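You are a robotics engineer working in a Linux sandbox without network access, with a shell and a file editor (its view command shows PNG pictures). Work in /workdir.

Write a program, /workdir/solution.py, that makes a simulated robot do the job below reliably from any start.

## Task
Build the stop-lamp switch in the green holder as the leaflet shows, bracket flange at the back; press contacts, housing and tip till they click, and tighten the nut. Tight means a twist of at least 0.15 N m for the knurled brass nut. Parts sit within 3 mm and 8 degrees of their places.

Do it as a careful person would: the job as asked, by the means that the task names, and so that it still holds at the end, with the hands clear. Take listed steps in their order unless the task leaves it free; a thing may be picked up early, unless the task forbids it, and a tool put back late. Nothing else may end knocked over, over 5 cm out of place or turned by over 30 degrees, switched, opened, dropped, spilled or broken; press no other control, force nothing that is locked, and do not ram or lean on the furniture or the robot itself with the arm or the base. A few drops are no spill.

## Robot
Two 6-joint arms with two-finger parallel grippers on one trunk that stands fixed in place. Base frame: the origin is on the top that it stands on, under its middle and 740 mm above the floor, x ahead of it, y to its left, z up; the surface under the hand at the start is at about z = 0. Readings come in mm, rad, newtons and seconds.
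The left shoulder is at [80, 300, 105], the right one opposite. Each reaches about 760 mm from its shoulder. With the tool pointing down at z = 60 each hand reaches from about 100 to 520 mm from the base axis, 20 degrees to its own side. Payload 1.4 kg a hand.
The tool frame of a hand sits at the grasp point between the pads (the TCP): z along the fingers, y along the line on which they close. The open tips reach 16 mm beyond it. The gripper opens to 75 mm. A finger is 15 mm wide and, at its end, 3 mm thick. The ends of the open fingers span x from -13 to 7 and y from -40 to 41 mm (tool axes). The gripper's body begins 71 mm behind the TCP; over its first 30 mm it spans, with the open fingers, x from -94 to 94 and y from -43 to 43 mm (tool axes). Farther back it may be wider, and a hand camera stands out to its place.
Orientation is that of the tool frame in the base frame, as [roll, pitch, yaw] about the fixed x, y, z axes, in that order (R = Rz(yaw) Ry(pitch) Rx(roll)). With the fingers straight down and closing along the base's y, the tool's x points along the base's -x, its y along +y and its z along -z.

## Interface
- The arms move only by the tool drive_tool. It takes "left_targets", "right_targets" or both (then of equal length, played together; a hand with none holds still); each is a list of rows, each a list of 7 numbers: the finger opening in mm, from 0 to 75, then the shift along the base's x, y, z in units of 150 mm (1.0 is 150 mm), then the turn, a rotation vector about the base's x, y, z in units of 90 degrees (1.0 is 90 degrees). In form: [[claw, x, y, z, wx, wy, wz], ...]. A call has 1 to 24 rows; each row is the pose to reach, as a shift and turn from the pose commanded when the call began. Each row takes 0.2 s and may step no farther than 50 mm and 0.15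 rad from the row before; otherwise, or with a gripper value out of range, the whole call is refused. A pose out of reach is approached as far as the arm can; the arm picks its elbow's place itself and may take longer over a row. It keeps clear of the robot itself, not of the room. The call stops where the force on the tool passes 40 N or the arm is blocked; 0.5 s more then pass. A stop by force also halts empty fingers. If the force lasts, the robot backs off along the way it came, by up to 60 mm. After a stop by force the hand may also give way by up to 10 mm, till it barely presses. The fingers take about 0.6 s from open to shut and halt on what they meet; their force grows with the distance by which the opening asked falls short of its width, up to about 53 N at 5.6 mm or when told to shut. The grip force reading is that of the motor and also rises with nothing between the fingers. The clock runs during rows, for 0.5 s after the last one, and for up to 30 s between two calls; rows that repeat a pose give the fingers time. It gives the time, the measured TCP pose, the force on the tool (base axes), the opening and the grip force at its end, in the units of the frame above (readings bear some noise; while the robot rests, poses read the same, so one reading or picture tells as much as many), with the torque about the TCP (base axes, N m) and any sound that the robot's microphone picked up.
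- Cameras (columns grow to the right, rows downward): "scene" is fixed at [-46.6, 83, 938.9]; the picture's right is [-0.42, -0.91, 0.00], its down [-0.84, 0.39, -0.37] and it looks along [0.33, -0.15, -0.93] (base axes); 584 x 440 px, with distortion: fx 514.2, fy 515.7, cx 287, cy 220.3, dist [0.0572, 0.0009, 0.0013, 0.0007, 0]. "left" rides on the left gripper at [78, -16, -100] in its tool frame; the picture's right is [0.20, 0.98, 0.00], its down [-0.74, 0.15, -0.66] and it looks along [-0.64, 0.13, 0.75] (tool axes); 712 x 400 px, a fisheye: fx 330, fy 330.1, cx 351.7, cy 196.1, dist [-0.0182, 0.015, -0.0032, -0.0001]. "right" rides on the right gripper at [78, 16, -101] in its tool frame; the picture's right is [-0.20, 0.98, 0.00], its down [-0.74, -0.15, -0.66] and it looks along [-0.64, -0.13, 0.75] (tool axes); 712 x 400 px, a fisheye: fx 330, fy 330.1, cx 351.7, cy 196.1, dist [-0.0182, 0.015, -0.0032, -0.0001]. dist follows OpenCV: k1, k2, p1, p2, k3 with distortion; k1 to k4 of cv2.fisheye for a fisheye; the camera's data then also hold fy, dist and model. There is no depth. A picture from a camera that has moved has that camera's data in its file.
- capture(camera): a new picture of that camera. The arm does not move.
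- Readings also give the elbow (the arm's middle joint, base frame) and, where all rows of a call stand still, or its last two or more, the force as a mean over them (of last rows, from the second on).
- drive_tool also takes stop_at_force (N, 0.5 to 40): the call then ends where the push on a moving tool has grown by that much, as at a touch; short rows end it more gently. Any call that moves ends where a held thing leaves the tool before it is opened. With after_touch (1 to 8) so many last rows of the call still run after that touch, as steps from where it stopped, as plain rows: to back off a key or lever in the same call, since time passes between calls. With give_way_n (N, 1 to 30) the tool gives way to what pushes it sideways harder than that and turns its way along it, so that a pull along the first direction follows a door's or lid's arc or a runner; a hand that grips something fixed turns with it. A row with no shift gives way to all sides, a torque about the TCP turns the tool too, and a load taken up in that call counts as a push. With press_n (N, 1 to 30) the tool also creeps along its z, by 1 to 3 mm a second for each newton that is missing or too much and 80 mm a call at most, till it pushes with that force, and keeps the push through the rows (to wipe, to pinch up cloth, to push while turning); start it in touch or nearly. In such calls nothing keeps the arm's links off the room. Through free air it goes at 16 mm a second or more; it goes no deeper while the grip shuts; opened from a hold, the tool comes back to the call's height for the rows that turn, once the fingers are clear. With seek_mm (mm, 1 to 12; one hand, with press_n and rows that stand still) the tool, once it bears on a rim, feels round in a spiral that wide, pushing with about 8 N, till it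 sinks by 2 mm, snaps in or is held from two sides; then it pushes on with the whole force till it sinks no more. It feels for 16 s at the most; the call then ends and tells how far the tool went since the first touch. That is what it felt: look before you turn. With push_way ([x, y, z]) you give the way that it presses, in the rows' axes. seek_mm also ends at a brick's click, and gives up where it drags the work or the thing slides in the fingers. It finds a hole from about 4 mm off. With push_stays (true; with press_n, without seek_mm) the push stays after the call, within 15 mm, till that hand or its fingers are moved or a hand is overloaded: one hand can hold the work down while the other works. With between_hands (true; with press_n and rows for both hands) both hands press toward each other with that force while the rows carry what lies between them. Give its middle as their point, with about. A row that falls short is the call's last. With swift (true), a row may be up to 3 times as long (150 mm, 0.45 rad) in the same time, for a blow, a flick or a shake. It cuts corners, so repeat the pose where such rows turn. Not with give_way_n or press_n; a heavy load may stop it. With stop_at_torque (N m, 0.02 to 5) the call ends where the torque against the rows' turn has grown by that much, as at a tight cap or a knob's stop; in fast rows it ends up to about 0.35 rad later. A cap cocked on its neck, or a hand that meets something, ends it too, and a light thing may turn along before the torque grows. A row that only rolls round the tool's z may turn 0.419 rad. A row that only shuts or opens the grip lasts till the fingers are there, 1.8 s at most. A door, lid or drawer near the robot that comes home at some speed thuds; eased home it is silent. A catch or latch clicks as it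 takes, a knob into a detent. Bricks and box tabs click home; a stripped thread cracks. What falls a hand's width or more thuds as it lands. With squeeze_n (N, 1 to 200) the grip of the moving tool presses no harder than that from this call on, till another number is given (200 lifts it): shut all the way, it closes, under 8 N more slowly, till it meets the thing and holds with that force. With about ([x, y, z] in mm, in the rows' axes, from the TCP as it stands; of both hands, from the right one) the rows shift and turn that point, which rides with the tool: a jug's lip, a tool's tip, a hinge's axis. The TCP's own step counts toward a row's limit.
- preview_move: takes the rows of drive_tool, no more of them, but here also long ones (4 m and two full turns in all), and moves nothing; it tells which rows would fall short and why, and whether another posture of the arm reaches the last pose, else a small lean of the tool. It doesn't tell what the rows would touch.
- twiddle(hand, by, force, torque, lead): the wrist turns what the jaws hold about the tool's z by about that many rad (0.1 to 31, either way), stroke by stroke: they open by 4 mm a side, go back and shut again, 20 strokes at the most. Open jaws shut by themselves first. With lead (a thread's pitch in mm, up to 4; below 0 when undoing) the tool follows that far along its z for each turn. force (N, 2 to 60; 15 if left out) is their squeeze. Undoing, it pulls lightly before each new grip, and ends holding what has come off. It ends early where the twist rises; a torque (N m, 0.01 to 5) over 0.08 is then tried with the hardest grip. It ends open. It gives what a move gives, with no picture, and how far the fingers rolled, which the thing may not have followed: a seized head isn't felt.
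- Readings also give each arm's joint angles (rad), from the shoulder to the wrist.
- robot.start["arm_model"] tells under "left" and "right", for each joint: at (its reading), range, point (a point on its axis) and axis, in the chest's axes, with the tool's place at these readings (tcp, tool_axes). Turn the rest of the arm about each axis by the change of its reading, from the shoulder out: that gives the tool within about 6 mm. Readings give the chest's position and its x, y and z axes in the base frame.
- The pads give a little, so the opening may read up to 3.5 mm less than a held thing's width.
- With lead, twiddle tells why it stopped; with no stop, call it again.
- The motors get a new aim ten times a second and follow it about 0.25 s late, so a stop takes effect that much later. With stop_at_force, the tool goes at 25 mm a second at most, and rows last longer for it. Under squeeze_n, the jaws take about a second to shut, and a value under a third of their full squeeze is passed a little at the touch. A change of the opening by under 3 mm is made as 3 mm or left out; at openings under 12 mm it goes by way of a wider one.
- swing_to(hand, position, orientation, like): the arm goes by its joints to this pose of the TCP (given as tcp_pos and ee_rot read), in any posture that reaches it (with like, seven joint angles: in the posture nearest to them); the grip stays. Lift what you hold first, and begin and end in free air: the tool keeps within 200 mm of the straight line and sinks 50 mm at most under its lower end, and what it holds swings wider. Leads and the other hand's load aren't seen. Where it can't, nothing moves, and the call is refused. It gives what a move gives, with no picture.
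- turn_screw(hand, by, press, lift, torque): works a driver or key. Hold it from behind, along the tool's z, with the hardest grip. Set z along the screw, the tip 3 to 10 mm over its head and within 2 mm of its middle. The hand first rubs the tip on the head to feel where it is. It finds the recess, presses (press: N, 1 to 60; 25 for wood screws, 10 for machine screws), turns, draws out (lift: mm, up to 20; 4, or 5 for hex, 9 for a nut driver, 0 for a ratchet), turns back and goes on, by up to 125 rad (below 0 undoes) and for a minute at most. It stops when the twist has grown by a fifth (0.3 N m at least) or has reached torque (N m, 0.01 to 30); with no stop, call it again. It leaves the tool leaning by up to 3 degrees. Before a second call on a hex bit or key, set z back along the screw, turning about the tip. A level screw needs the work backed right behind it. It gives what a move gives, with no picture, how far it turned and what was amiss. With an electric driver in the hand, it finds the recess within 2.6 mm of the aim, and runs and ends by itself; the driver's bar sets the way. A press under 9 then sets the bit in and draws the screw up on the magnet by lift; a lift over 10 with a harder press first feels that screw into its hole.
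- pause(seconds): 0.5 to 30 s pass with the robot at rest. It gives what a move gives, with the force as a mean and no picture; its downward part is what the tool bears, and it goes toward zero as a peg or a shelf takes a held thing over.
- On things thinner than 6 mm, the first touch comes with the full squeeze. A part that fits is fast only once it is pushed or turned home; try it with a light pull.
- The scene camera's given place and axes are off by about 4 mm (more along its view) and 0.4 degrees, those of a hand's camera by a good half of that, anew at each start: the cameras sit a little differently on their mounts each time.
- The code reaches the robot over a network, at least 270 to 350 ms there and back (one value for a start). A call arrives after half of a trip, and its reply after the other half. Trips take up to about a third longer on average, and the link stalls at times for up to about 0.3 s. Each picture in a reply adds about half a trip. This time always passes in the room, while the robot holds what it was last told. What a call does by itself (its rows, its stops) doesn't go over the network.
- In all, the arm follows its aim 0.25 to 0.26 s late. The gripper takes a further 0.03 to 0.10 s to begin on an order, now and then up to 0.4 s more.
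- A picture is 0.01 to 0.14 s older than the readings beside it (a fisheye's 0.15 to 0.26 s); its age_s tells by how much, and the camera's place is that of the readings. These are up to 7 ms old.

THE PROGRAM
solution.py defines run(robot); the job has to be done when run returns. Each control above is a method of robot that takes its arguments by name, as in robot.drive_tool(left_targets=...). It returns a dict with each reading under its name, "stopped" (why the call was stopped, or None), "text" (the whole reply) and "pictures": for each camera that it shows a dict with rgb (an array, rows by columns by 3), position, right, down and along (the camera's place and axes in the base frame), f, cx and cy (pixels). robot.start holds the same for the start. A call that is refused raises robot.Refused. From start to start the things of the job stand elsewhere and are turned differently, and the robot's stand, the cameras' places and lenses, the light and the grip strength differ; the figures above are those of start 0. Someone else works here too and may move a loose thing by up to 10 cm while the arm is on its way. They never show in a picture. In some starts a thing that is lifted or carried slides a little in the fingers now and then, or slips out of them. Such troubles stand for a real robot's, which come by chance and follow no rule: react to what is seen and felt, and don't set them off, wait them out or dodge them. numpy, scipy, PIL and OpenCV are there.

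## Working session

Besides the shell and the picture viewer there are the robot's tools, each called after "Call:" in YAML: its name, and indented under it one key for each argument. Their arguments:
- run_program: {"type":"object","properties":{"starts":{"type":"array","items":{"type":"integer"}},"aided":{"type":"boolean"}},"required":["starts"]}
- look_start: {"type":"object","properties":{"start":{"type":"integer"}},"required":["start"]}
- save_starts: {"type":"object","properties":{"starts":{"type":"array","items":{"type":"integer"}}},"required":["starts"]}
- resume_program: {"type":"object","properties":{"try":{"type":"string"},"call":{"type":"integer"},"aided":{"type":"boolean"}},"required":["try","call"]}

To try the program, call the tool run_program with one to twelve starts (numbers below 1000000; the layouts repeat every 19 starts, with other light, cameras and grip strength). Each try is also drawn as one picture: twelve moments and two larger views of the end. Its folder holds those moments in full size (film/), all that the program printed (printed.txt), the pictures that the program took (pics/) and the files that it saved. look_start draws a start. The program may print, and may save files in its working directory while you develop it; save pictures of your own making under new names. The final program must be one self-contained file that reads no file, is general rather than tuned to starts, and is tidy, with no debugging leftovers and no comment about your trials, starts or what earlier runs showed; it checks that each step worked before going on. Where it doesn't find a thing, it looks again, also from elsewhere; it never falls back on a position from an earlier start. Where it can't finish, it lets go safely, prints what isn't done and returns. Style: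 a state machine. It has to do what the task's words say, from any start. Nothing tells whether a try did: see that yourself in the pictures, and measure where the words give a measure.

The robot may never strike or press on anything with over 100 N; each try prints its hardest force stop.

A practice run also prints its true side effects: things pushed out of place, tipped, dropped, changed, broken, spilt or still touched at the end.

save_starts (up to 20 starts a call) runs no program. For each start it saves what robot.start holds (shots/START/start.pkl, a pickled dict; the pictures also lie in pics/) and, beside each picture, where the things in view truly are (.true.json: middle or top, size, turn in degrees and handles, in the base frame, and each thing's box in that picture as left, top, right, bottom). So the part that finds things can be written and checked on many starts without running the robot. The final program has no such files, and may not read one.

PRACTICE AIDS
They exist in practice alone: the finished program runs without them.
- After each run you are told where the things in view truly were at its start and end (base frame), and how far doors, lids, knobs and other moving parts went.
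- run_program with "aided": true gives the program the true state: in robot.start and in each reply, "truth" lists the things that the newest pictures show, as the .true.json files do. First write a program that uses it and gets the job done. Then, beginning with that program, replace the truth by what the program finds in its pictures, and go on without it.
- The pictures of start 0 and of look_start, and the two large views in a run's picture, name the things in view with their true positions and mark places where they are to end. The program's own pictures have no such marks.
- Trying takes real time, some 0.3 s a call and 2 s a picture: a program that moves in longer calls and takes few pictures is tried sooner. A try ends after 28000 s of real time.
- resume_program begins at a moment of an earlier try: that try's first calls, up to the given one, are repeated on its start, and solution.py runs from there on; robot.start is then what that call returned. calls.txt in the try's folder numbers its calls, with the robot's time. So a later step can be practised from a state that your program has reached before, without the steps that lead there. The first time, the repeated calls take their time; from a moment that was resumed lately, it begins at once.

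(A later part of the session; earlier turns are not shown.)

```bash
cd /workdir && cat src/a_geometry.py src/b_vision.py
```

```text
"""Builds the stop-lamp switch in the green holder, step by step as on the leaflet.

The right hand assembles. The left hand is a second eye and fetches parts that lie too far
left. The arms' readings are some degrees off, so every pose that matters is measured by
fitting edge models of the fixtures, the parts and the fingers to the hand cameras' pictures.
Lengths are in mm, angles in rad, and poses are 4 x 4 matrices in the base frame.
"""
import functools
import itertools

import cv2
import numpy as np
from scipy.optimize import least_squares
from scipy.spatial import ConvexHull, cKDTree
from scipy.spatial.transform import Rotation

DEG = np.pi / 180
X, Y, Z = np.eye(3)


# ---------------------------------------------------------------------------- rigid poses

def turn(vector):
    return cv2.Rodrigues(np.asarray(vector, float))[0]


def rotvec(matrix):
    return Rotation.from_matrix(matrix[:3, :3]).as_rotvec()


def pose(position=(0, 0, 0), rotation=None):
    result = np.eye(4)
    result[:3, 3] = position
    if rotation is not None:
        result[:3, :3] = rotation
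    return result


def spun(axis, angle):
    return pose(rotation=turn(np.asarray(axis, float) * angle))


def inverse(t):
    return pose(-t[:3, :3].T @ t[:3, 3], t[:3, :3].T)


def carry(t, points):
    return np.asarray(points, float) @ t[:3, :3].T + t[:3, 3]


def shifted(t, shift):
    return pose(t[:3, 3] + shift, t[:3, :3])


def nudged(t, step):
    """The pose shifted by step[:3] and turned about its own origin by step[3:]."""
    return pose(t[:3, 3] + step[:3], turn(step[3:]) @ t[:3, :3])


def gap(t, reference):
    """The step that nudges reference onto t."""
    return np.r_[t[:3, 3] - reference[:3, 3], rotvec(t[:3, :3] @ reference[:3, :3].T)]


def norm(vector):
    return float(np.linalg.norm(vector))


def unit(vectors):
    vectors = np.asarray(vectors, float)
    return vectors / (np.linalg.norm(vectors, axis=-1, keepdims=True) + 1e-12)


def angle_between(a, b):
    return float(np.arccos(np.clip(unit(a) @ unit(b), -1, 1)))


def heading(vector):
    return float(np.arctan2(vector[1], vector[0]))


def wrap(angle, period=2 * np.pi):
    return (angle + period / 2) % period - period / 2


def turn_onto(a, b):
    """The smallest rotation that takes direction a to direction b."""
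    return turn(unit(np.cross(a, b)) * angle_between(a, b))


def stiffness(shift, twist, axes=np.eye(3)):
    """Inverse covariance of a pose from its spreads along and about the given axes."""
    result = np.zeros((6, 6))
    result[:3, :3] = axes @ np.diag(np.ones(3) / np.square(shift)) @ axes.T
    result[3:, 3:] = axes @ np.diag(np.ones(3) / np.square(twist)) @ axes.T
    return result


# ---------------------------------------------------------------------------- shapes

class Shape:
    """Convex solids, for hiding and touching, and the edges that a camera sees on them."""

    FACETS = 16

    def __init__(self, spacing=1.2):
        self.spacing = spacing
        self.points = np.zeros((0, 3))
        self.tangents = np.zeros((0, 3))
        self.solids = []
        self.corners = []
        self.tints = []
        self.cones = []
        self.skins = {}
        self.low, self.high = np.full(3, np.inf), np.full(3, -np.inf)

    def line(self, a, b):
        a, b = np.asarray(a, float), np.asarray(b, float)
        count = max(1, int(norm(b - a) / self.spacing - 0.37))
        shares = (np.arange(count) + 1) / (count + 1)
        self.points = np.vstack([self.points, a + shares[:, None] * (b - a)])
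        self.tangents = np.vstack([self.tangents, np.tile(unit(b - a), (count, 1))])
        return self

    def path(self, corners):
        for a, b in zip(corners, corners[1:]):
            self.line(a, b)
        return self

    def rim(self, dx, dy, z, at=(0, 0)):
        corners = [(at[0] + i * dx / 2, at[1] + j * dy / 2, z)
                   for i, j in ((1, 1), (-1, 1), (-1, -1), (1, -1), (1, 1))]
        return self.path(corners)

    def ring(self, diameter, z, at=(0, 0)):
        count = max(12, int(np.pi * diameter / self.spacing + 0.37))
        angles = np.arange(count) * 2 * np.pi / count
        out = np.c_[np.cos(angles), np.sin(angles), np.zeros(count)]
        self.points = np.vstack([self.points, out * diameter / 2 + [at[0], at[1], z]])
        self.tangents = np.vstack([self.tangents, np.cross(Z, out)])
        return self

    def solid(self, corners, tint=None):
        corners = np.asarray(corners, float)
        self.solids.append(np.unique(ConvexHull(corners).equations.round(6), axis=0))
        self.corners.append(corners)
        self.tints.append(tint)
        self.low, self.high = np.minimum(self.low, corners.min(axis=0)), np.maximum(self.high, corners.max(axis=0))
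        return self

    def box(self, dx, dy, z0, z1, tint=None, at=(0, 0), rims=(0, 1)):
        feet = [(at[0] + i * dx / 2, at[1] + j * dy / 2) for i in (-1, 1) for j in (-1, 1)]
        for index in rims:
            self.rim(dx, dy, (z0, z1)[index], at)
        if z1 - z0 > 2.5:
            for x, y in feet:
                self.line((x, y, z0), (x, y, z1))
        return self.solid([(x, y, z) for x, y in feet for z in (z0, z1)], tint)

    def cone(self, d0, d1, z0, z1, tint=None, at=(0, 0), rims=(0, 1)):
        for index in rims:
            self.ring((d0, d1)[index], (z0, z1)[index], at)
        if z1 - z0 > 2.5:
            self.cones.append((np.array(at, float), d0 / 2, d1 / 2, z0, z1))
        angles = np.arange(self.FACETS) * 2 * np.pi / self.FACETS
        return self.solid([(at[0] + d / 2 * np.cos(a), at[1] + d / 2 * np.sin(a), z)
                           for d, z in ((d0, z0), (d1, z1)) for a in angles], tint)

    def edges(self, eye):
        """Edge points and tangents, with the outlines that round solids show to this eye."""
        points, tangents = [self.points], [self.tangents]
        for at, r0, r1, z0, z1 in self.cones:
            way = eye[:2] - at
            reach = (r0 + (r1 - r0) * (eye[2] - z0) / (z1 - z0)) / (norm(way) + 1e-9)
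            count = max(2, int((z1 - z0) / self.spacing - 0.37))
            shares = (np.arange(count)[:, None] + 1) / (count + 1)
            for side in (-1, 1):
                angle = heading(way) + side * np.arccos(np.clip(reach, -1, 1))
                out = np.array([np.cos(angle), np.sin(angle)])
                a, b = np.r_[at + r0 * out, z0], np.r_[at + r1 * out, z1]
                points.append(a + shares * (b - a))
                tangents.append(np.tile(unit(b - a), (count, 1)))
        return np.vstack(points), np.vstack(tangents)

    def first_hits(self, starts, end, grow):
        """For each segment to a common end, the share of the way at which it enters (inf: never)."""
        result = np.full(len(starts), np.inf)
        columns = np.vstack([np.transpose(starts), np.ones(len(starts))])
        for planes in self.solids:
            height = planes @ columns
            climb = (planes @ np.r_[end, 1])[:, None] - height
            share = (grow - height) / np.where(np.abs(climb) < 1e-9, 1e-9, climb)
            enter = np.where(climb <= -1e-9, share, 0).max(axis=0).clip(0)
            leave = np.where(climb > -1e-9, share, 1).min(axis=0).clip(None, 1)
            result = np.minimum(result, np.where(enter < leave, enter, np.inf))
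        return result

    def hides(self, points, eye, grow=-0.08):
        return np.isfinite(self.first_hits(points, eye, grow))

    def skin(self, spacing):
        """Points all over the solids' surfaces, about that far apart."""
        if spacing not in self.skins:
            points = []
            for corners in self.corners:
                for a, b, c in corners[ConvexHull(corners).simplices]:
                    count = int(2 * max(norm(b - a), norm(c - a), norm(c - b)) / spacing) + 1
                    i, j = np.tril_indices(count + 1)
                    points.append(a + (np.outer(i - j, b - a) + np.outer(j, c - a)) / count)
            points = np.vstack(self.corners + points)
            _, first = np.unique(np.floor(points / spacing), axis=0, return_index=True)
            self.skins[spacing] = np.unique(np.vstack(self.corners + [points[first]]), axis=0)
        return self.skins[spacing]

    def distance(self, points):
        """A lower bound of each point's distance from the shape, negative inside it."""
        columns = np.vstack([np.transpose(points), np.ones(len(points))])
        return np.min([(planes @ columns).max(axis=0) for planes in self.solids], axis=0)


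# ---------------------------------------------------------------------------- pictures

def band(values, low, high, soft):
    return (np.minimum(values - low, high - values) / soft + 0.5).clip(0, 1)


def tint_maps(rgb):
    """For each colour of the bench, how surely each pixel has it."""
    logs = np.log(rgb + 4)
    red, blue = logs[..., 0] - logs[..., 1], logs[..., 2] - logs[..., 1]
    table = band(red, -0.9, -0.36, 0.08) * band(blue, 0.06, 0.34, 0.06) * band(logs[..., 1], 3.5, 9, 0.3)
    level = np.median(logs[..., 1][table > 0.5]) if (table > 0.5).any() else 4.9
    bright = logs.max(axis=2) - level
    plain = band(red, -0.33, 0.25, 0.1) * band(blue, -0.28, 0.28, 0.1)
    maps = {"table": table,
            "green": band(red, -2, -0.2, 0.1) * band(blue, -2, -0.08, 0.1),
            "blue": band(blue, 0.42, 9, 0.1) * band(bright, -1.5, 9, 0.3),
            "yellow": band(red, -0.14, 0.55, 0.1) * band(blue, -9, -0.2, 0.1) * band(bright, -1.7, 9, 0.3),
            "red": band(red, 0.55, 9, 0.15),
            "white": plain * band(bright, -0.45, 9, 0.3),
            "grey": plain * band(bright, -1.1, 9, 0.3),
            "dark": np.maximum(band(red, -0.7, 0.3, 0.1) * band(blue, -0.25, 0.4, 0.1), bright < -1.6)
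            * band(bright, -9, -0.75, 0.5)}
    return {name: np.uint8(255 * image) for name, image in maps.items()}


@functools.lru_cache(maxsize=4)
def smoothed(view):
    return cv2.GaussianBlur(view.rgb.astype(np.float32), (0, 0), 0.6)


class View:
    """One picture with its lens, its camera's pose and the things that may hide others."""

    def __init__(self, picture):
        self.rgb = np.ascontiguousarray(picture["rgb"])
        self.focal = np.array([picture["f"], picture.get("fy", picture["f"])])
        self.middle = np.array([picture["cx"], picture["cy"]])
        self.dist = np.asarray(picture.get("dist", np.zeros(5)), float)
        self.fisheye = picture.get("model") == "fisheye"
        axes = np.array([picture[key] for key in ("right", "down", "along")], float).T
        self.pose = pose(picture["position"], Rotation.from_matrix(axes).as_matrix())
        dark = (smoothed(self).max(axis=2) < 14).astype(np.uint8)
        rows, columns = np.indices(dark.shape)
        outer = np.hypot(columns - self.middle[0], rows - self.middle[1]) > 0.95 * self.focal[0]
        self.blind = cv2.dilate(dark * outer, np.ones((9, 9), np.uint8))
        self.hand, self.other_hands = [], []
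        self.arm, self.joints, self.registered = None, None, False
        self.tints = tint_maps(smoothed(self))

    def tint(self, name):
        return self.tints[name] / np.float32(255)

    @property
    def eye(self):
        return self.pose[:3, 3]

    def project(self, points):
        local = (np.asarray(points, float) - self.eye) @ self.pose[:3, :3]
        x, y, z = local[..., 0], local[..., 1], local[..., 2]
        k = self.dist
        if self.fisheye:
            radius = np.hypot(x, y) + 1e-9
            angle = np.arctan2(radius, z).clip(None, 1.6)
            s = angle * angle
            gain = angle * (1 + s * (k[0] + s * (k[1] + s * (k[2] + s * k[3])))) / radius
            a, b = gain * x, gain * y
        else:
            x, y = x / np.maximum(z, 1), y / np.maximum(z, 1)
            s = x * x + y * y
            gain = 1 + s * (k[0] + s * (k[1] + s * k[4]))
            a = x * gain + 2 * k[2] * x * y + k[3] * (s + 2 * x * x)
            b = y * gain + k[2] * (s + 2 * y * y) + 2 * k[3] * x * y
        return np.stack([a, b], axis=-1) * self.focal + self.middle

    def ray(self, pixel):
        lens = np.array([[self.focal[0], 0, self.middle[0]], [0, self.focal[1], self.middle[1]],
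                         [0, 0, 1]])
        pixels = np.asarray(pixel, float).reshape(-1, 1, 2)
        undo = cv2.fisheye.undistortPoints if self.fisheye else cv2.undistortPoints
        flat = undo(pixels, lens, self.dist).reshape(-1, 2)
        rays = unit(np.c_[flat, np.ones(len(flat))]) @ self.pose[:3, :3].T
        return rays.reshape(np.shape(pixel)[:-1] + (3,))

    def at_height(self, pixel, height):
        ray = self.ray(pixel)
        return self.eye + ray * ((height - self.eye[2]) / ray[..., 2:])

    def shows(self, pixels, margin=4):
        rows, columns = self.blind.shape
        inside = ((pixels > margin) & (pixels < [columns - 1 - margin, rows - 1 - margin])).all(-1)
        cells = np.where(inside[..., None], pixels, 0).round().astype(int)
        return inside & (self.blind[cells[..., 1], cells[..., 0]] == 0)

    def hidden(self, points, others, grow=0.8):
        """Which points the hands or the other things cover."""
        result = np.zeros(len(points), bool)
        for shape, place in self.hands() + list(others):
            back = inverse(place)
            result |= shape.hides(carry(back, points), carry(back, self.eye), grow)
        return result

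    def mask(self, things, corner=(0, 0), size=None, tint=None):
        """The pixels that things cover, or only their solids of one colour."""
        image = np.zeros(self.blind.shape if size is None else (size, size), np.uint8)
        for shape, place in things:
            for corners, own in zip(shape.corners, shape.tints):
                world = carry(place, corners)
                world = world[(world - self.eye) @ self.pose[:3, 2] > 0.15 * np.linalg.norm(world - self.eye, axis=1)]
                if len(world) > 2 and tint in (None, own):
                    hull = cv2.convexHull(np.int32((self.project(world) - corner) * 8))
                    cv2.fillConvexPoly(image, hull, 1, shift=3)
        return image

    def hands(self):
        return [(shape, self.pose @ place) for shape, place in self.hand] + self.other_hands

    def scale_at(self, point):
        """Pixels per mm."""
        return self.focal[0] / norm(point - self.eye)

    def seen_edges(self, shape, place, others=()):
        """Edge points and tangents of a shape, in its own frame, that this picture shows."""
        eye = carry(inverse(place), self.eye)
        points, tangents = shape.edges(eye)
        keep = ~shape.hides(points, eye) & self.shows(self.project(carry(place, points)))
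        points, tangents = points[keep], tangents[keep]
        keep = ~self.hidden(carry(place, points), others)
        return points[keep], tangents[keep]

    def outline(self, place, points, tangents):
        """Pixels of edge points, the edges' normals there and how little they are shortened."""
        world = carry(place, points)
        pixels = self.project(world)
        along = (self.project(world + 0.1 * tangents @ place[:3, :3].T) - pixels) * 10
        full = self.focal[0] / np.linalg.norm(world - self.eye, axis=1)
        length = np.linalg.norm(along, axis=1) / full
        along = unit(along)
        return pixels, np.c_[-along[:, 1], along[:, 0]], length.clip(0, 1)

    def find_edges(self, pixels, normals, reach):
        """For each pixel, the offset along its normal to the likeliest edge, and its contrast."""
        steps = np.arange(-np.ceil(reach) - 1.5, np.ceil(reach) + 1.6, 0.5)
        line = pixels[:, None] + steps[:, None] * normals[:, None]
        side = np.c_[normals[:, 1], -normals[:, 0]][:, None]
        profile = sum(sample(smoothed(self), line + offset * side) for offset in (-1, 0, 1)) / 3
        slope = np.linalg.norm(profile[:, 2:] - profile[:, :-2], axis=2)
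        before, here, after = slope[:, :-2], slope[:, 1:-1], slope[:, 2:]
        places = steps[2:-2]
        merit = np.sqrt(here) * ((here >= before) & (here > after))
        merit = merit * np.exp(-0.5 * np.square(places / (0.75 * reach)))
        rows, best = np.arange(len(pixels)), merit.argmax(axis=1)
        a, b, c = before[rows, best], here[rows, best], after[rows, best]
        offsets = places[best] + (0.25 * (c - a) / np.maximum(2 * b - a - c, 1e-6)).clip(-.3, .3)
        return offsets, b * (merit[rows, best] > 0)


def sample(image, pixels):
    pixels = np.asarray(pixels, np.float32)
    return cv2.remap(image, pixels[..., 0], pixels[..., 1], cv2.INTER_CUBIC,
                     borderMode=cv2.BORDER_REPLICATE)


def lonely(pixels, normals):
    """Weights that fall for edge points with another, parallel edge right beside them."""
    weights = np.ones(len(pixels))
    a, b = cKDTree(pixels).query_pairs(3.2, output_type="ndarray").T
    across = np.abs(((pixels[a] - pixels[b]) * normals[a]).sum(axis=1))
    close = (np.abs((normals[a] * normals[b]).sum(axis=1)) > 0.9) & (across > 0.5) & (across < 2.4)
    weights[a[close]] = weights[b[close]] = 0.2
    return weights


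def edge_terms(view, place, points, tangents, reach):
    """Misfit (px) of each edge point, its weight, and its slope against a move of the point."""
    pixels, normals, length = view.outline(place, points, tangents)
    offsets, contrast = view.find_edges(pixels, normals, reach)
    world = carry(place, points)
    slopes = np.stack([((view.project(world + 0.05 * axis) - pixels) * normals).sum(axis=1) * 20
                       for axis in (X, Y, Z)], axis=1)
    clear = ((contrast - 3) / 9).clip(0, 1)
    weights = clear * length * lonely(pixels, normals) / (1 + np.square(offsets / (0.3 * reach))) ** 2
    return world, offsets, weights, slopes, clear


class Fit:
    """The outcome of a fit: the pose, what the edges alone tell of it and how well they agree."""

    def __init__(self, place, information, agreement, count):
        self.pose, self.information = place, information
        self.agreement, self.count = agreement, count


EDGE_NOISE = 0.9
WIDE, NARROW = (7, 5, 4, 3, 2.2, 1.6, 1.6), (3, 2.2, 1.6, 1.6)


def solve_pose(start, prior, firmness, gather, reaches):
    """Gauss-Newton steps on the edge terms that gather(pose, reach, afresh) yields."""
    place, information, agreement, count = start, np.zeros((6, 6)), 0.0, 0
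    for index, reach in enumerate(reaches):
        terms = gather(place, reach, index % 2 == 0)
        if not terms:
            break
        world, offsets, weights, slopes, clear = (np.concatenate(t) for t in zip(*terms))
        rows = np.c_[slopes, np.cross(world - place[:3, 3], slopes)]
        scale = 1 / (EDGE_NOISE * max(1, reach / 2)) ** 2
        information = scale * (rows.T * weights) @ rows
        pull = scale * (rows.T * weights) @ offsets - firmness @ gap(place, prior)
        place = nudged(place, np.linalg.solve(information + firmness, pull))
        agreement, count = float(np.mean(clear * (np.abs(offsets) < 0.8))), len(offsets)
    return Fit(place, information, agreement, count)


def fit_thing(views, shape, start, firmness, others=(), reaches=WIDE, prior=None):
    """The pose of a shape in pictures whose cameras' poses are known."""
    seen = []

    def gather(place, reach, afresh):
        if afresh:
            seen[:] = [(view, view.seen_edges(shape, place, others)) for view in views]
        return [edge_terms(view, place, *edges, reach) for view, edges in seen if len(edges[0]) > 3]

    return solve_pose(start, start if prior is None else prior, firmness, gather, reaches)


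def fit_camera(view, things, firmness, others=(), reaches=WIDE, prior=None):
    """Moves a view's camera to where the things of known pose fit its picture."""
    seen = []

    def gather(place, reach, afresh):
        view.pose = place
        if afresh:
            seen[:] = [(at, view.seen_edges(shape, at, [t for t in things if t[1] is not at]
                                            + list(others))) for shape, at in things]
        terms = [edge_terms(view, at, *edges, reach) for at, edges in seen if len(edges[0]) > 3]
        return [(world, offsets, weights, -slopes, clear)
                for world, offsets, weights, slopes, clear in terms]

    fit = solve_pose(view.pose, view.pose if prior is None else prior, firmness, gather, reaches)
    view.pose = fit.pose
    return fit


class Search:
    """Slides a shape's edges and colours over the part of a picture around one pixel."""

    BINS = 12

    def __init__(self, view, pixel, radius, span):
        self.view, self.radius = view, int(radius)
        self.half = self.radius + int(span)
        self.corner = np.round(pixel).astype(int) - self.half
        patch = self.cut(smoothed(view), cv2.BORDER_REPLICATE)
        gx = cv2.Sobel(patch, cv2.CV_32F, 1, 0) / 8
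        gy = cv2.Sobel(patch, cv2.CV_32F, 0, 1) / 8
        xx, xy, yy = (gx * gx).sum(axis=2), (gx * gy).sum(axis=2), (gy * gy).sum(axis=2)
        self.maps = []
        for angle in np.arange(self.BINS) * np.pi / self.BINS:
            c, s = np.cos(angle), np.sin(angle)
            across = np.sqrt(np.abs(c * c * xx + 2 * c * s * xy + s * s * yy))
            along = np.sqrt(np.abs(s * s * xx - 2 * c * s * xy + c * c * yy))
            strength = np.maximum(across - 1.5 * along - 1, 0).astype(np.float32)
            self.maps.append(cv2.GaussianBlur(strength / (strength + 6), (0, 0), 0.9))

    def cut(self, image, border=cv2.BORDER_CONSTANT):
        move = np.float32([[1, 0, -self.corner[0]], [0, 1, -self.corner[1]]])
        return cv2.warpAffine(image, move, (2 * self.half + 1,) * 2, flags=cv2.INTER_NEAREST,
                              borderMode=border)

    def total(self, maps, pixels, weights):
        """The weighted mean of the maps under the pixels, for every shift of them."""
        size = 2 * self.radius + 1
        result = np.zeros((size, size), np.float32)
        cells = np.round(pixels - self.corner).astype(int) - self.radius
        for image, (u, v), weight in zip(maps, cells, weights):
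            if 0 <= min(u, v) and max(u, v) + size <= len(image):
                result += np.float32(weight) * image[v:v + size, u:u + size]
        return result / max(np.sum(weights), 1e-6)

    def edge_scores(self, shape, place, most=160):
        eye = carry(inverse(place), self.view.eye)
        points, tangents = shape.edges(eye)
        seen = np.flatnonzero(~shape.hides(points, eye))
        seen = seen[::1 + len(seen) // most]
        pixels, normals, length = self.view.outline(place, points[seen], tangents[seen])
        bins = np.round(np.arctan2(normals[:, 1], normals[:, 0]) / np.pi * self.BINS).astype(int)
        return self.total([self.maps[b % self.BINS] for b in bins], pixels, length)

    def fill_scores(self, shape, place, tint, colour, open_view):
        """How well a colour fills a shape's outline and ends there, where the view is open."""
        size = 2 * (self.half - self.radius) + 1
        inside = self.view.mask([(shape, place)], self.corner + self.radius, size, tint)
        whole = self.view.mask([(shape, place)], self.corner + self.radius, size)
        width = 2 * int(2 + 0.12 * np.sqrt(whole.sum())) + 1
        around = cv2.dilate(whole, np.ones((width, width), np.uint8)) - whole
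        hit, area, spill = (cv2.matchTemplate(image, np.float32(kernel), cv2.TM_CCORR) for image, kernel
                            in ((colour, inside), (open_view, inside), (colour, around)))
        return hit / (0.8 * area + 0.2 * inside.sum() + 1.5 * spill + 1)

    def peak(self, scores):
        row, column = np.unravel_index(scores.argmax(), scores.shape)
        return float(scores[row, column]), np.array([column, row]) - self.radius


def span_in(view, shape, place):
    """How far, in pixels, a shape reaches from its origin's pixel."""
    pixels = view.project(carry(place, np.vstack(shape.corners)))
    return min(np.abs(pixels - view.project(place[:3, 3])).max() * 1.25 + 6, 260)


def aim_camera(view, shape, place, radius, rolls):
    """Turns a view's camera till a shape of known pose lies on its picture."""
    start, target = view.pose, place[:3, 3]
    pixel = view.project(target)
    search = Search(view, pixel, radius, span_in(view, shape, place))
    best = (-1, start)
    for roll in rolls:
        view.pose = nudged(start, np.r_[0, 0, 0, unit(target - view.eye) * roll])
        score, shift = search.peak(search.edge_scores(shape, place))
        swing = turn_onto(view.ray(pixel + shift), target - view.eye)
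        best = max(best, (score, pose(view.eye, swing @ view.pose[:3, :3])), key=lambda b: b[0])
    view.pose = best[1]
```

```bash
cd /workdir && cat src/c_models.py src/d_arm.py
```

```text
# ---------------------------------------------------------------------------- the hands

MIRROR = np.diag([1.0, -1, 1, 1])
TIP = 16.0


def finger_shape():
    """The finger on the tool's +y side, shut."""
    def inner(x, z):
        return np.array([x, -0.3 + 0.047 * (TIP - z), z])

    front = [inner(6, z) for z in (TIP, -10.4, -46)]
    outer = [p + Y * thick for p, thick in zip(front, (3.25, 6.5, 19.4))]
    back = [inner(-4.4, TIP), inner(-22.9, -2), inner(-55.6, -40)]
    waist, root = inner(-30.1, -10.4), [inner(6, -56), inner(-75, -56)]
    shape = Shape(1.5).path(outer).path(back).line(front[0], front[2])
    shape.line(outer[0], front[0]).line(front[0], back[0])
    shape.solid(front[:2] + outer[:2] + back[:2] + [waist, back[0] + 3 * Y, back[1] + 4 * Y, waist + 5 * Y])
    return shape.solid([front[1], outer[1], waist, waist + 5 * Y] + root + [p + 22 * Y for p in root])


def palm_shape(side):
    """The gripper's body with the wrist, and the camera on its arm."""
    y = 16 * side
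    shape = Shape(12).box(96, 108, -71, -56, at=(-32, 0)).box(110, 100, -101, -71, at=(-39, 0))
    shape.cone(76, 76, -150, -101, at=(-44, 0)).box(34, 36, -122, -86, at=(80, y))
    return shape.solid([(x, y + dy, z + dz) for x, z in ((-10, -135), (70, -122))
                        for dy in (-12, 12) for dz in (-14, 6)])


FINGER = finger_shape()
FINGER_SKIN = np.vstack([FINGER.skin(2)[FINGER.skin(2)[:, 2] > -4], FINGER.skin(6)])
CARRIAGE = Shape(20).box(100, 140, -101, -52, at=(-40, 0))
LINK_RADIUS = 45


def finger_places(opening):
    return [pose(Y * opening / 2), MIRROR @ pose(Y * opening / 2)]


# ---------------------------------------------------------------------------- fixtures

def holder_shape():
    shape = Shape(1.6).box(63.4, 89.3, 0.5, 8, "grey").box(40, 47.9, 8, 23, "green")
    shape.rim(16.75, 28.7, 23).rim(8.25, 36.2, 8, (-25.8, 0))
    for x, y in itertools.product((-22, 22), (-36, 36)):
        shape.cone(7.5, 7.5, 8, 10.9, "grey", (x, y), rims=(1,))
    return shape


def rack_shape():
    return Shape(2).box(43.7, 118.4, 0.3, 5, "grey").box(28, 110.8, 5, 21.4, "grey")


def stand_shape():
    shape = Shape(1.8).box(43.9, 120, 0.3, 4.9, "grey").box(21.9, 18, 4.9, 28, "grey", (1.1, 31.6))
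    shape.cone(10.6, 10.6, 28, 33.4, "grey", (0, 31.6)).cone(16.5, 16.5, 4.9, 17, "dark", (0, -32.3))
    return shape.cone(9.4, 9.4, 17, 21.8, "dark", (0, -32.3), rims=(1,))


HOLDER, RACK, STAND = holder_shape(), rack_shape(), stand_shape()
MAST = Shape(10).cone(106, 106, 0, 58).cone(96, 96, 58, 140).cone(56, 56, 140, 700)
FOOT = Shape(10).box(76, 204, 0, 12).cone(100, 100, 12, 110)


# ---------------------------------------------------------------------------- parts

def base_shape():
    shape = Shape(1.2).box(12.6, 24.9, 0, 12, "white", rims=(0,)).box(28.1, 34.1, 12, 14.4, "white")
    shape.box(24.1, 30.1, 14.4, 18.9, "white", rims=(1,)).cone(5.2, 5.2, 18.9, 26, "white", rims=(0,))
    shape.cone(5.2, 3, 26, 28, "white", rims=())
    return shape.rim(9.15, 4.3, 18.9, (0, 8.95)).rim(9.15, 4.3, 18.9, (0, -8.95))


def contact_shape():
    return Shape(0.8).box(9.6, 1.3, 16.5, 28, "yellow", rims=(1,)).box(6.3, 1.3, 0, 16.5, "yellow", rims=(0,))


def spring_shape():
    return Shape(0.8).cone(8.2, 8.2, 0.2, 13.7, "dark")


def slider_shape():
    return Shape(1).box(15, 15, 0, 15.9, "yellow").ring(7.1, 15.9).rim(15, 15, 5.5).rim(15, 15, 8.9)


def plunger_shape():
    shape = Shape(1).cone(4.4, 4.4, 0, 6.5, "dark", rims=(0,)).cone(10.8, 10.8, 6.5, 8.2, "dark")
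    return shape.cone(5.5, 5.5, 8.2, 39.5, "dark", rims=()).cone(5.5, 3.6, 39.5, 41, "dark", rims=(1,))


def housing_shape():
    shape = Shape(1.3).box(28.2, 34.1, 0, 34.9, "blue").cone(11.6, 11.6, 34.9, 49.5, "grey", rims=(0,))
    shape.cone(11.6, 9.75, 49.5, 51, "grey", rims=(1,)).ring(5.9, 51)
    for y in (-14.3, 14.3):
        shape.box(16.5, 2.1, 34.9, 36.4, "blue", (0, y), rims=(1,))
    return shape


def bracket_shape():
    """The origin lies under the hole; the flange hangs down on the +x side."""
    profile = [(-14, 0), (-14, 2), (18, 2), (18, -20.1), (16, -20.1), (16, 0), (-14, 0)]
    shape = Shape(1.2).ring(12, 2)
    for y in (-13, 13):
        shape.path([(x, y, z) for x, z in profile])
    for x, z in profile[:5]:
        shape.line((x, -13, z), (x, 13, z))
    shape.solid(list(itertools.product((-14, 18), (-13, 13), (0, 2))), "yellow")
    return shape.solid(list(itertools.product((16, 18), (-13, 13), (-20.1, 2))), "yellow")


def washer_shape():
    return Shape(1.2).cone(23.8, 23.8, 0, 2, "grey").ring(12.5, 2)


def nut_shape():
    return Shape(1.2).cone(23.9, 23.9, 0, 8.8, "yellow").ring(11.7, 8.8)


def tip_shape():
    return Shape(1).cone(13.2, 13.2, 0, 10.5, "red", rims=(0,)).cone(13.2, 11.2, 10.5, 11.6, "red", rims=(1,))


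class Grip:
    """A pose of the tool in a part's frame, and the part's width between the fingers."""

    def __init__(self, place, width, cost=0.0):
        self.pose, self.width, self.cost = place, width, cost


def pinch(axis, point, pitch, depth):
    """The pose of a tool that closes along an axis, with its tips some depth beyond a point."""
    along = turn(axis * pitch) @ -Z
    axes = np.c_[np.cross(axis, along), axis, along]
    return pose(point + (depth - TIP) * along - 0.8 * axes[:, 0], axes)


class Kind:
    """A kind of thing: its shape, colour and symmetry, how it can lie and how it can be held.

    A pinch is a closing axis, the width along it and the points, best first, to close on.
    """

    def __init__(self, shape, tint, fold, centre, pinches=(), flips=False):
        self.shape, self.tint, self.fold, self.flips = shape, tint, fold, flips
        self.centre = np.array(centre, float)
        self.corners = np.vstack(shape.corners)
        self.size = 2 * np.linalg.norm(self.corners - self.centre, axis=1).max()
        self.rests = self.find_rests()
        self.grips = [Grip(pinch(axis, point, pitch, depth), width, 0.4 * rank + cost)
                      for axis, width, points in pinches for rank, point in enumerate(points)
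                      for depth, cost in ((4.5, 0), (2.5, 0.4), (0.9, 1.5))
                      for pitch in np.arange(-24, 24) * 7.5 * DEG]

    def variants(self, place):
        """The poses that are the same as this one to the eye."""
        if self.fold == 0 and abs(place[2, 2]) < 0.9:
            level = place[:3, :3].T @ np.cross(Z, place[:3, 2])
            return [place @ spun(Z, heading(level)) @ twin for twin in self.twins(2)]
        return [place @ twin for twin in self.twins(24)]

    def twins(self, steps=1):
        """The turns that leave the thing looking the same; a round one has as many as asked."""
        count = self.fold or steps
        turns = [spun(Z, 2 * np.pi * index / count) for index in range(count)]
        over = pose(self.centre) @ spun(X, np.pi) @ pose(-self.centre)
        return turns + [over @ t for t in turns] * self.flips

    def find_rests(self):
        """Poses on the plane z = 0 that the thing keeps, the most upright first."""
        hull = ConvexHull(self.corners).equations
        depths = -(hull[:, :3] @ self.centre + hull[:, 3])
        downs = []
        for plane, depth in sorted(zip(hull, depths), key=lambda pair: pair[0][2]):
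            foot = self.centre + depth * plane[:3]
            stable = (hull[:, :3] @ foot + hull[:, 3]).max() < 0.01
            alike = [twin[:3, :3] @ plane[:3] for twin in self.twins(64)]
            if stable and all(angle_between(a, b) > 9 * DEG for a in alike for b, _ in downs):
                downs.append((plane[:3], depth))
        rests = []
        for down, depth in downs:
            rotation = turn_onto(down, -Z) if down[2] < 0.999 else turn(X * np.pi)
            rests.append(pose(depth * Z - rotation @ self.centre, rotation))
        return rests

    def yaws(self, rest):
        """The turns about the vertical that make a rest look different."""
        period = 2 * np.pi
        if abs(rest[2, 2]) > 0.99:
            period = period / self.fold if self.fold else 0.1
        elif self.flips:
            period = np.pi
        return np.arange(0, period - 0.01, 10 * DEG)


BRACKET_POINTS = [(15, 0, 1), (17, 0, -2), (9, 0, 1)]
KINDS = {
    "base": Kind(base_shape(), "white", 2, (0, 0, 13), [(X, 28.1, [(0, 0, 13.5)]), (Y, 34.1, [(0, 0, 13.5)])]),
    "contact": Kind(contact_shape(), "yellow", 2, (0, 0, 15), [(X, 9.6, [(0, 0, 24.5)])]),
    "spring": Kind(spring_shape(), "dark", 0, (0, 0, 6.95), [(X, 8.2, [(0, 0, 10), (0, 0, 7)])], flips=True),
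    "slider": Kind(slider_shape(), "yellow", 4, (0, 0, 8), [(X, 15, [(0, 0, 11), (0, 0, 8)])]),
    "plunger": Kind(plunger_shape(), "dark", 0, (0, 0, 20), [(X, 5.5, [(0, 0, 31), (0, 0, 25)])]),
    "housing": Kind(housing_shape(), "blue", 2, (0, 0, 22), [(X, 28.2, [(0, 0, 25)]), (Y, 34.1, [(0, 0, 25)])]),
    "bracket": Kind(bracket_shape(), "yellow", 1, (8.3, 0, -3.4), [(Y, 26, BRACKET_POINTS), (-Y, 26, BRACKET_POINTS)]),
    "washer": Kind(washer_shape(), "grey", 0, (0, 0, 1), [(X, 23.8, [(0, 0, 1)])], flips=True),
    "nut": Kind(nut_shape(), "yellow", 0, (0, 0, 4.4), [(X, 23.9, [(0, 0, 6), (0, 0, 4.4)])], flips=True),
    "tip": Kind(tip_shape(), "red", 0, (0, 0, 6), [(X, 13.2, [(0, 0, 7.5), (0, 0, 6)])]),
    "rack": Kind(RACK, "grey", 2, (0, 0, 10)),
    "stand": Kind(STAND, "grey", 1, (0, 0, 5))}


# ---------------------------------------------------------------------------- arms

JOINTS = [0, 1, 3, 4, 5, 6]
FINGERS_DOWN = np.diag([-1.0, 1, -1])
POSE_WEIGHT = np.array([1, 1, 1, 150, 150, 150])


class Stopped(Exception):
    """The robot ended a move early."""


class Chain:
    """An arm's kinematics, as the robot reads them or with their errors.

    The errors are the joints' zeros, the sag of three joints, the tool's seat and the base's place.
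    """

    SPREAD = np.array([0.03] + [0.035] * 5 + [0.008] * 3 + [1.0] * 3 + [0.004] * 3 + [8.0] * 2)

    def __init__(self, start, side):
        model = start["arm_model"][side]
        chest = np.array(start["chest position"], float).round()
        self.home = np.array(model["at"])[JOINTS]
        self.limits = np.array(model["range"])[JOINTS]
        self.points = np.array(model["point"])[JOINTS] + chest
        self.axes = unit(np.array(model["axis"])[JOINTS])
        self.tool = pose(model["tcp"] + chest,
                         Rotation.from_matrix(np.array(model["tool_axes"]).T).as_matrix())
        self.errors = None

    def links(self, joints):
        """The tool's pose, and each joint's axis and a point on it."""
        rotation, shift, axes, points = np.eye(3), np.zeros(3), [], []
        for axis, point, angle in zip(self.axes, self.points, joints - self.home):
            axes.append(rotation @ axis)
            points.append(rotation @ point + shift)
            rotation = rotation @ turn(axis * angle)
            shift = points[-1] - rotation @ point
        return pose(shift, rotation) @ self.tool, np.array(axes), np.array(points)

    def plain(self, joints):
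        tool, axes, points = self.links(joints)
        return tool, np.vstack([np.cross(axes, tool[:3, 3] - points).T, axes.T])

    def forward(self, joints):
        """The tool's pose and its Jacobian."""
        tool, jacobian = self.plain(joints)
        if self.errors is None:
            return tool, jacobian
        sag = np.r_[0, self.errors[6:9] * jacobian[2, 1:4] / 300, 0, 0]
        tool, jacobian = self.plain(joints + self.errors[:6] + sag)
        tool = tool @ pose(self.errors[9:12], turn(self.errors[12:15]))
        return shifted(tool, np.r_[self.errors[15:], 0]), jacobian

    def guess(self, tool):
        """Joint angles from the arm's build, good enough to start from."""
        base, shoulder, elbow, wrist, cross, flange = self.points
        centre = np.r_[flange[:2], cross[2]]
        aim = carry(tool @ inverse(self.tool), centre) - base
        swing = heading(aim)
        local = turn(-Z * swing) @ tool[:3, :3] @ self.tool[:3, :3].T
        pitch = np.arctan2(local[0, 2], local[2, 2])
        roll, spin = -np.arcsin(np.clip(local[1, 2], -1, 1)), np.arctan2(local[1, 0], local[1, 1])
        aim = np.array([norm(aim[:2]), 0, aim[2]]) + base - shoulder - turn(Y * pitch) @ (centre - wrist)
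        aim, upper, fore = aim[::2], (elbow - shoulder)[::2], (wrist - elbow)[::2]
        a, b = norm(upper), norm(fore)
        bend = np.arccos(np.clip((aim @ aim - a * a - b * b) / (2 * a * b), -1, 1))
        first = heading(upper) - heading(aim) - np.arctan2(b * np.sin(bend), a + b * np.cos(bend))
        second = bend - heading(upper) + heading(fore)
        signs = np.sign((self.axes * [Z, Y, Y, Y, X, Z]).sum(axis=1))
        return self.home + signs * [swing, first, second, wrap(pitch - first - second), roll, spin]

    def solve(self, tool, joints=None):
        """The joint angles for a tool pose, limits aside; None where there are none."""
        joints = self.guess(tool) if joints is None else joints
        for _ in range(10):
            reached, jacobian = self.forward(joints)
            miss = gap(tool, reached) * POSE_WEIGHT
            if np.abs(miss).max() < 0.02:
                return joints
            weighted = jacobian * POSE_WEIGHT[:, None]
            step = np.linalg.solve(weighted.T @ weighted + 4 * np.eye(6), weighted.T @ miss)
            joints = joints + step * min(1, 0.4 / np.abs(step).max())
        return None

    def room(self, joints):
        """How far the joints are from their nearest limit."""
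        if joints is None:
            return -1.0
        return float(min((joints - self.limits[:, 0]).min(), (self.limits[:, 1] - joints).min()))


class Arm:
    """One arm: where its hand truly is, what it was last told, and its moves."""

    FRICTION = np.array([2, 3.5, 5, 5.5, 8.5, 8]) * 1e-3
    MOST_LAG = np.array([25, 35, 40, 45, 40, 45]) * 1e-3
    JOINT_STIFFNESS = np.array([300, 420, 280, 15, 15, 15]) * 1e3
    READ_NOISE = 1.5e-3
    MARGIN = 0.04

    def __init__(self, robot, side):
        self.robot, self.side, self.reply = robot, side, robot.start
        self.sign = 1 if side == "right" else -1
        self.told, self.true = Chain(robot.start, side), Chain(robot.start, side)
        self.true.errors = np.zeros(len(Chain.SPREAD))
        self.base = self.told.points[0]
        self.palm = palm_shape(self.sign)
        lens = np.array([[-0.2031, -0.7385, -0.643], [0.9792, -0.1533, -0.1332], [0, -0.6565, 0.7543]])
        if side == "left":
            lens = np.diag([1, -1, 1]) @ lens @ np.diag([-1, 1, 1])
        self.mount = pose([78.2, 16.2 * self.sign, -98.5], Rotation.from_matrix(lens).as_matrix())
        self.read = self.told.home.copy()
        self.command = self.read.copy()
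        self.bias, self.way = np.zeros(6), np.zeros(6)
        self.grip, self.opening = 75.0, 75.0
        self.sightings = []

    @property
    def joints(self):
        return self.read + self.bias

    @property
    def tool(self):
        return self.true.forward(self.joints)[0]

    @property
    def force(self):
        return np.array(self.reply[self.side + "_contact_force"], float)

    def solids(self, tool=None, opening=None):
        tool = self.tool if tool is None else tool
        places = finger_places(self.opening if opening is None else opening)
        return [(FINGER, tool @ place) for place in places] + [(self.palm, tool)]

    def balls(self, joints):
        """Centres of balls that cover the links from the shoulder to the wrist."""
        shoulder, elbow, wrist, cross, flange = self.told.links(joints)[2][1:]
        shares = np.linspace(0, 1, 7)[:, None]
        return np.vstack([shoulder + shares * (elbow - shoulder), elbow + shares * (wrist - elbow),
                          cross, flange])

    def reach(self, tool, joints=None):
        """The joint angles that truly bring the tool to a pose, or None."""
        if joints is None and self.true.room(self.true.guess(tool)) < -0.2:
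            return None
        joints = self.true.solve(tool, joints)
        return joints if self.true.room(joints) > self.MARGIN else None

    def attitude(self, point, spin, lean=0.0, tilt=0.0):
        """A tool orientation, told against the line from the arm's base to a point."""
        return (turn(Z * heading(point - self.base)) @ turn(-Y * lean) @ turn(X * tilt)
                @ turn(Z * spin) @ FINGERS_DOWN)

    # ------------------------------------------------------------------------ seeing

    def take(self, reply):
        self.reply = reply
        self.opening = float(reply[self.side + "_opening"])
        angles = np.array(reply[self.side + "_joint angles"], float)[JOINTS]
        tool = pose(reply[self.side + "_tcp_pos"],
                    Rotation.from_euler("xyz", reply[self.side + "_ee_rot"]).as_matrix())
        solved = self.told.solve(tool, angles)
        self.read = angles if solved is None else (angles + solved) / 2
        return reply

    def look(self):
        """A picture from the hand's camera, placed by the calibrated readings."""
        view = View(self.robot.capture(camera=self.side)["pictures"][self.side])
        view.arm, view.joints = self, self.read.copy()
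        view.pose = self.tool @ self.mount
        view.hand = self.solids(inverse(self.mount))[:2] + [(CARRIAGE, inverse(self.mount))]
        return view

    def fit_mount(self, views):
        """Finds the camera's seat on the hand from the fingers in (view, opening) pairs."""
        def settle(start):
            place, score = start, 0
            for view, opening in views:
                view.pose, view.hand = place, []
                fingers = [(FINGER, at) for at in finger_places(opening)]
                fit = fit_camera(view, fingers, stiffness(3, 0.003), prior=self.mount)
                place, score = fit.pose, score + fit.agreement
            return score / len(views), place

        starts = [shifted(self.mount, [0, y, z]) for y in (-4, -2, 0, 2, 4) for z in (-4.5, -1.5, 1.5, 4.5)]
        score, self.mount = max(map(settle, starts), key=lambda result: result[0])
        return score

    def calibrate(self):
        """Fits the chain's errors to all sightings of the fixtures."""
        for robust in (np.inf, 60, 25, 25):
            normal = np.diag(1 / Chain.SPREAD ** 2)
            pull = -normal @ self.true.errors
            for joints, camera, information in self.sightings:
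                tool, jacobian = self.true.forward(joints)
                lever = np.eye(6)
                lever[:3, 3:] = np.cross(np.eye(3), camera[:3, 3] - tool[:3, 3]).T
                slopes = lever @ np.c_[jacobian, jacobian[:, 1:4] * jacobian[2, 1:4] / 300,
                                       np.kron(np.eye(2), tool[:3, :3]), np.eye(6)[:, :2]]
                play = slopes[:, :6] * self.READ_NOISE
                weight = np.linalg.inv(np.linalg.inv(information + stiffness(50, 1)) + play @ play.T
                                       + np.linalg.inv(stiffness(0.15, 0.0005)))
                miss = gap(camera, tool @ self.mount)
                weight = weight / (1 + miss @ weight @ miss / robust)
                normal, pull = normal + slopes.T @ weight @ slopes, pull + slopes.T @ weight @ miss
            self.true.errors = self.true.errors + np.linalg.solve(normal, pull)
        self.bias = np.zeros(6)

    def learn(self, view, information):
        """Takes the hand's pose from a view whose camera was fitted to the fixtures."""
        if all(np.abs(view.joints - sighting[0]).max() > 0.1 for sighting in self.sightings):
            self.sightings.append((view.joints, view.pose, information))
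            self.calibrate()
        joints = self.true.solve(view.pose @ inverse(self.mount), self.joints)
        if joints is not None and np.array_equal(view.joints, self.read):
            self.bias = joints - self.read

    # ------------------------------------------------------------------------ moving

    def rows(self, commands):
        origin = self.told.plain(self.command)[0]
        steps = [gap(self.told.plain(command)[0], origin) for command in commands]
        return [[float(v) for v in (self.grip, *step[:3] / 150, *step[3:] / (np.pi / 2))] for step in steps]

    def send(self, commands, **options):
        """Plays joint commands as rows; raises Stopped if the robot ends the move early."""
        low, high = self.told.limits[:, 0] + 0.004, self.told.limits[:, 1] - 0.004
        commands = [np.clip(command, low, high) for command in commands]
        for first in range(0, len(commands), 22):
            batch = commands[first:first + 22]
            reply = self.take(self.robot.drive_tool(**{self.side + "_targets": self.rows(batch)}, **options))
            trace(self, batch)  # dev
            self.command = batch[-1]
            if reply["stopped"]:
                self.forget_command()
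                raise Stopped(reply["stopped"])

    def forget_command(self):
        self.command, self.way = self.read.copy(), np.zeros(6)

    def spread(self, commands, pace):
        """Fills in rows between the commands, so that no row is longer than pace."""
        rows, last = [], self.command
        for command in commands:
            moves = np.array([self.told.plain(last + share * (command - last))[1] @ (command - last)
                              for share in (0, 0.5, 1)])
            count = int(np.ceil(max(np.linalg.norm(moves[:, :3], axis=1).max() / pace,
                                    np.linalg.norm(moves[:, 3:], axis=1).max() / 0.13,
                                    np.abs(command - last)[:3].max() / 0.1, 1e-3)))
            rows += [last + (command - last) * (i + 1) / count for i in range(count)]
            last = command
        return rows

    def travel(self, waypoints, pace=36):
        """Goes through joint waypoints in free air."""
        self.bias = np.zeros(6)
        for a, b in zip([self.command] + waypoints, waypoints):
            self.way = np.where(np.abs(b - a) > 2 * self.FRICTION, np.sign(b - a), self.way)
        rows = self.spread(waypoints, pace)
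        self.send(rows + [rows[-1]])
        if (np.abs(self.command - self.read) > self.MOST_LAG).any():
            note("anchor", self.side, ((self.command - self.read) * 1e3).round(1), self.reply["text"][-300:])  # dev
            self.forget_command()

    def line(self, tool, stride, start=None):
        """Joint waypoints along the straight line to a pose, as far as it is within reach."""
        waypoints = [self.joints if start is None else start]
        origin = self.true.forward(waypoints[0])[0]
        step = gap(tool, origin)
        count = int(np.ceil(max(norm(step[:3]) / stride, norm(step[3:]) / 0.1, 1e-3)))
        for index in range(count):
            joints = self.true.solve(nudged(origin, step * (index + 1) / count), waypoints[-1])
            if self.true.room(joints) < 0:
                break
            waypoints.append(joints)
        return waypoints

    def follow(self, waypoints):
        """Moves by the waypoints' steps, leading each joint across its friction where it turns."""
        rows, lead, mark = [], self.command - waypoints[0], waypoints[0]
        for joints in waypoints[1:]:
            moved = np.abs(joints - mark) > 1.2e-3
            way = np.where(moved, np.sign(joints - mark), self.way)
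            lead = lead + (way - self.way) * self.FRICTION
            self.way, mark = way, np.where(moved, joints, mark)
            rows.append(mark + lead)
        if rows:
            rows = self.spread(rows, 45)
            self.send(rows + [rows[-1]])

    def glide(self, tool, stride=4):
        """Goes straight to a pose near by."""
        self.follow(self.line(tool, stride))

    def miss(self, tool, point):
        """How far a point that rides with the tool is from where a tool pose would put it."""
        return carry(tool, point) - carry(self.tool, point)

    def trim(self, tool, point=TIP * Z, tolerance=0.25, depth=0.7):
        """Works off what friction left of a move; each joint ends on the side that it came from."""
        for _ in range(5):
            miss, twist = self.miss(tool, point), gap(tool, self.tool)[3:]
            if abs(miss[2]) > depth or norm(twist) > 0.014:
                goal = self.true.solve(tool, self.joints)
                if goal is None:
                    break
                change = goal - self.joints
            elif norm(miss[:2]) > tolerance:
                now, jacobian = self.true.forward(self.joints)
                slopes = jacobian[:3, 3:5] + np.cross(jacobian[3:, 3:5].T, now[:3, :3] @ point).T
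                change = np.r_[0, 0, 0, np.linalg.solve(slopes[:2].T @ slopes[:2] + 900 * np.eye(2),
                                                        slopes[:2].T @ miss[:2]), 0]
            else:
                break
            change = np.where(np.abs(change) > 5e-4, change, 0).clip(-0.03, 0.03)
            self.way = np.where(self.way == 0, np.sign(change), self.way)
            back = -self.way * (change * self.way < 0) * (2 * self.FRICTION + 4e-3)
            shares = (1, 1, 0.5, 0.2, 0, 0) if back.any() else (0, 0)
            self.send([self.command + change + share * back for share in shares])
        return norm(self.miss(tool, point)[:2])

    def load(self, force):
        """How far the command must lead the joints for the tool to push with a force."""
        return self.true.forward(self.joints)[1][:3].T @ force / self.JOINT_STIFFNESS

    def set_grip(self, opening, **options):
        self.grip = float(np.clip(opening, 0, 75))
        self.send([self.command] * 3, **options)
```

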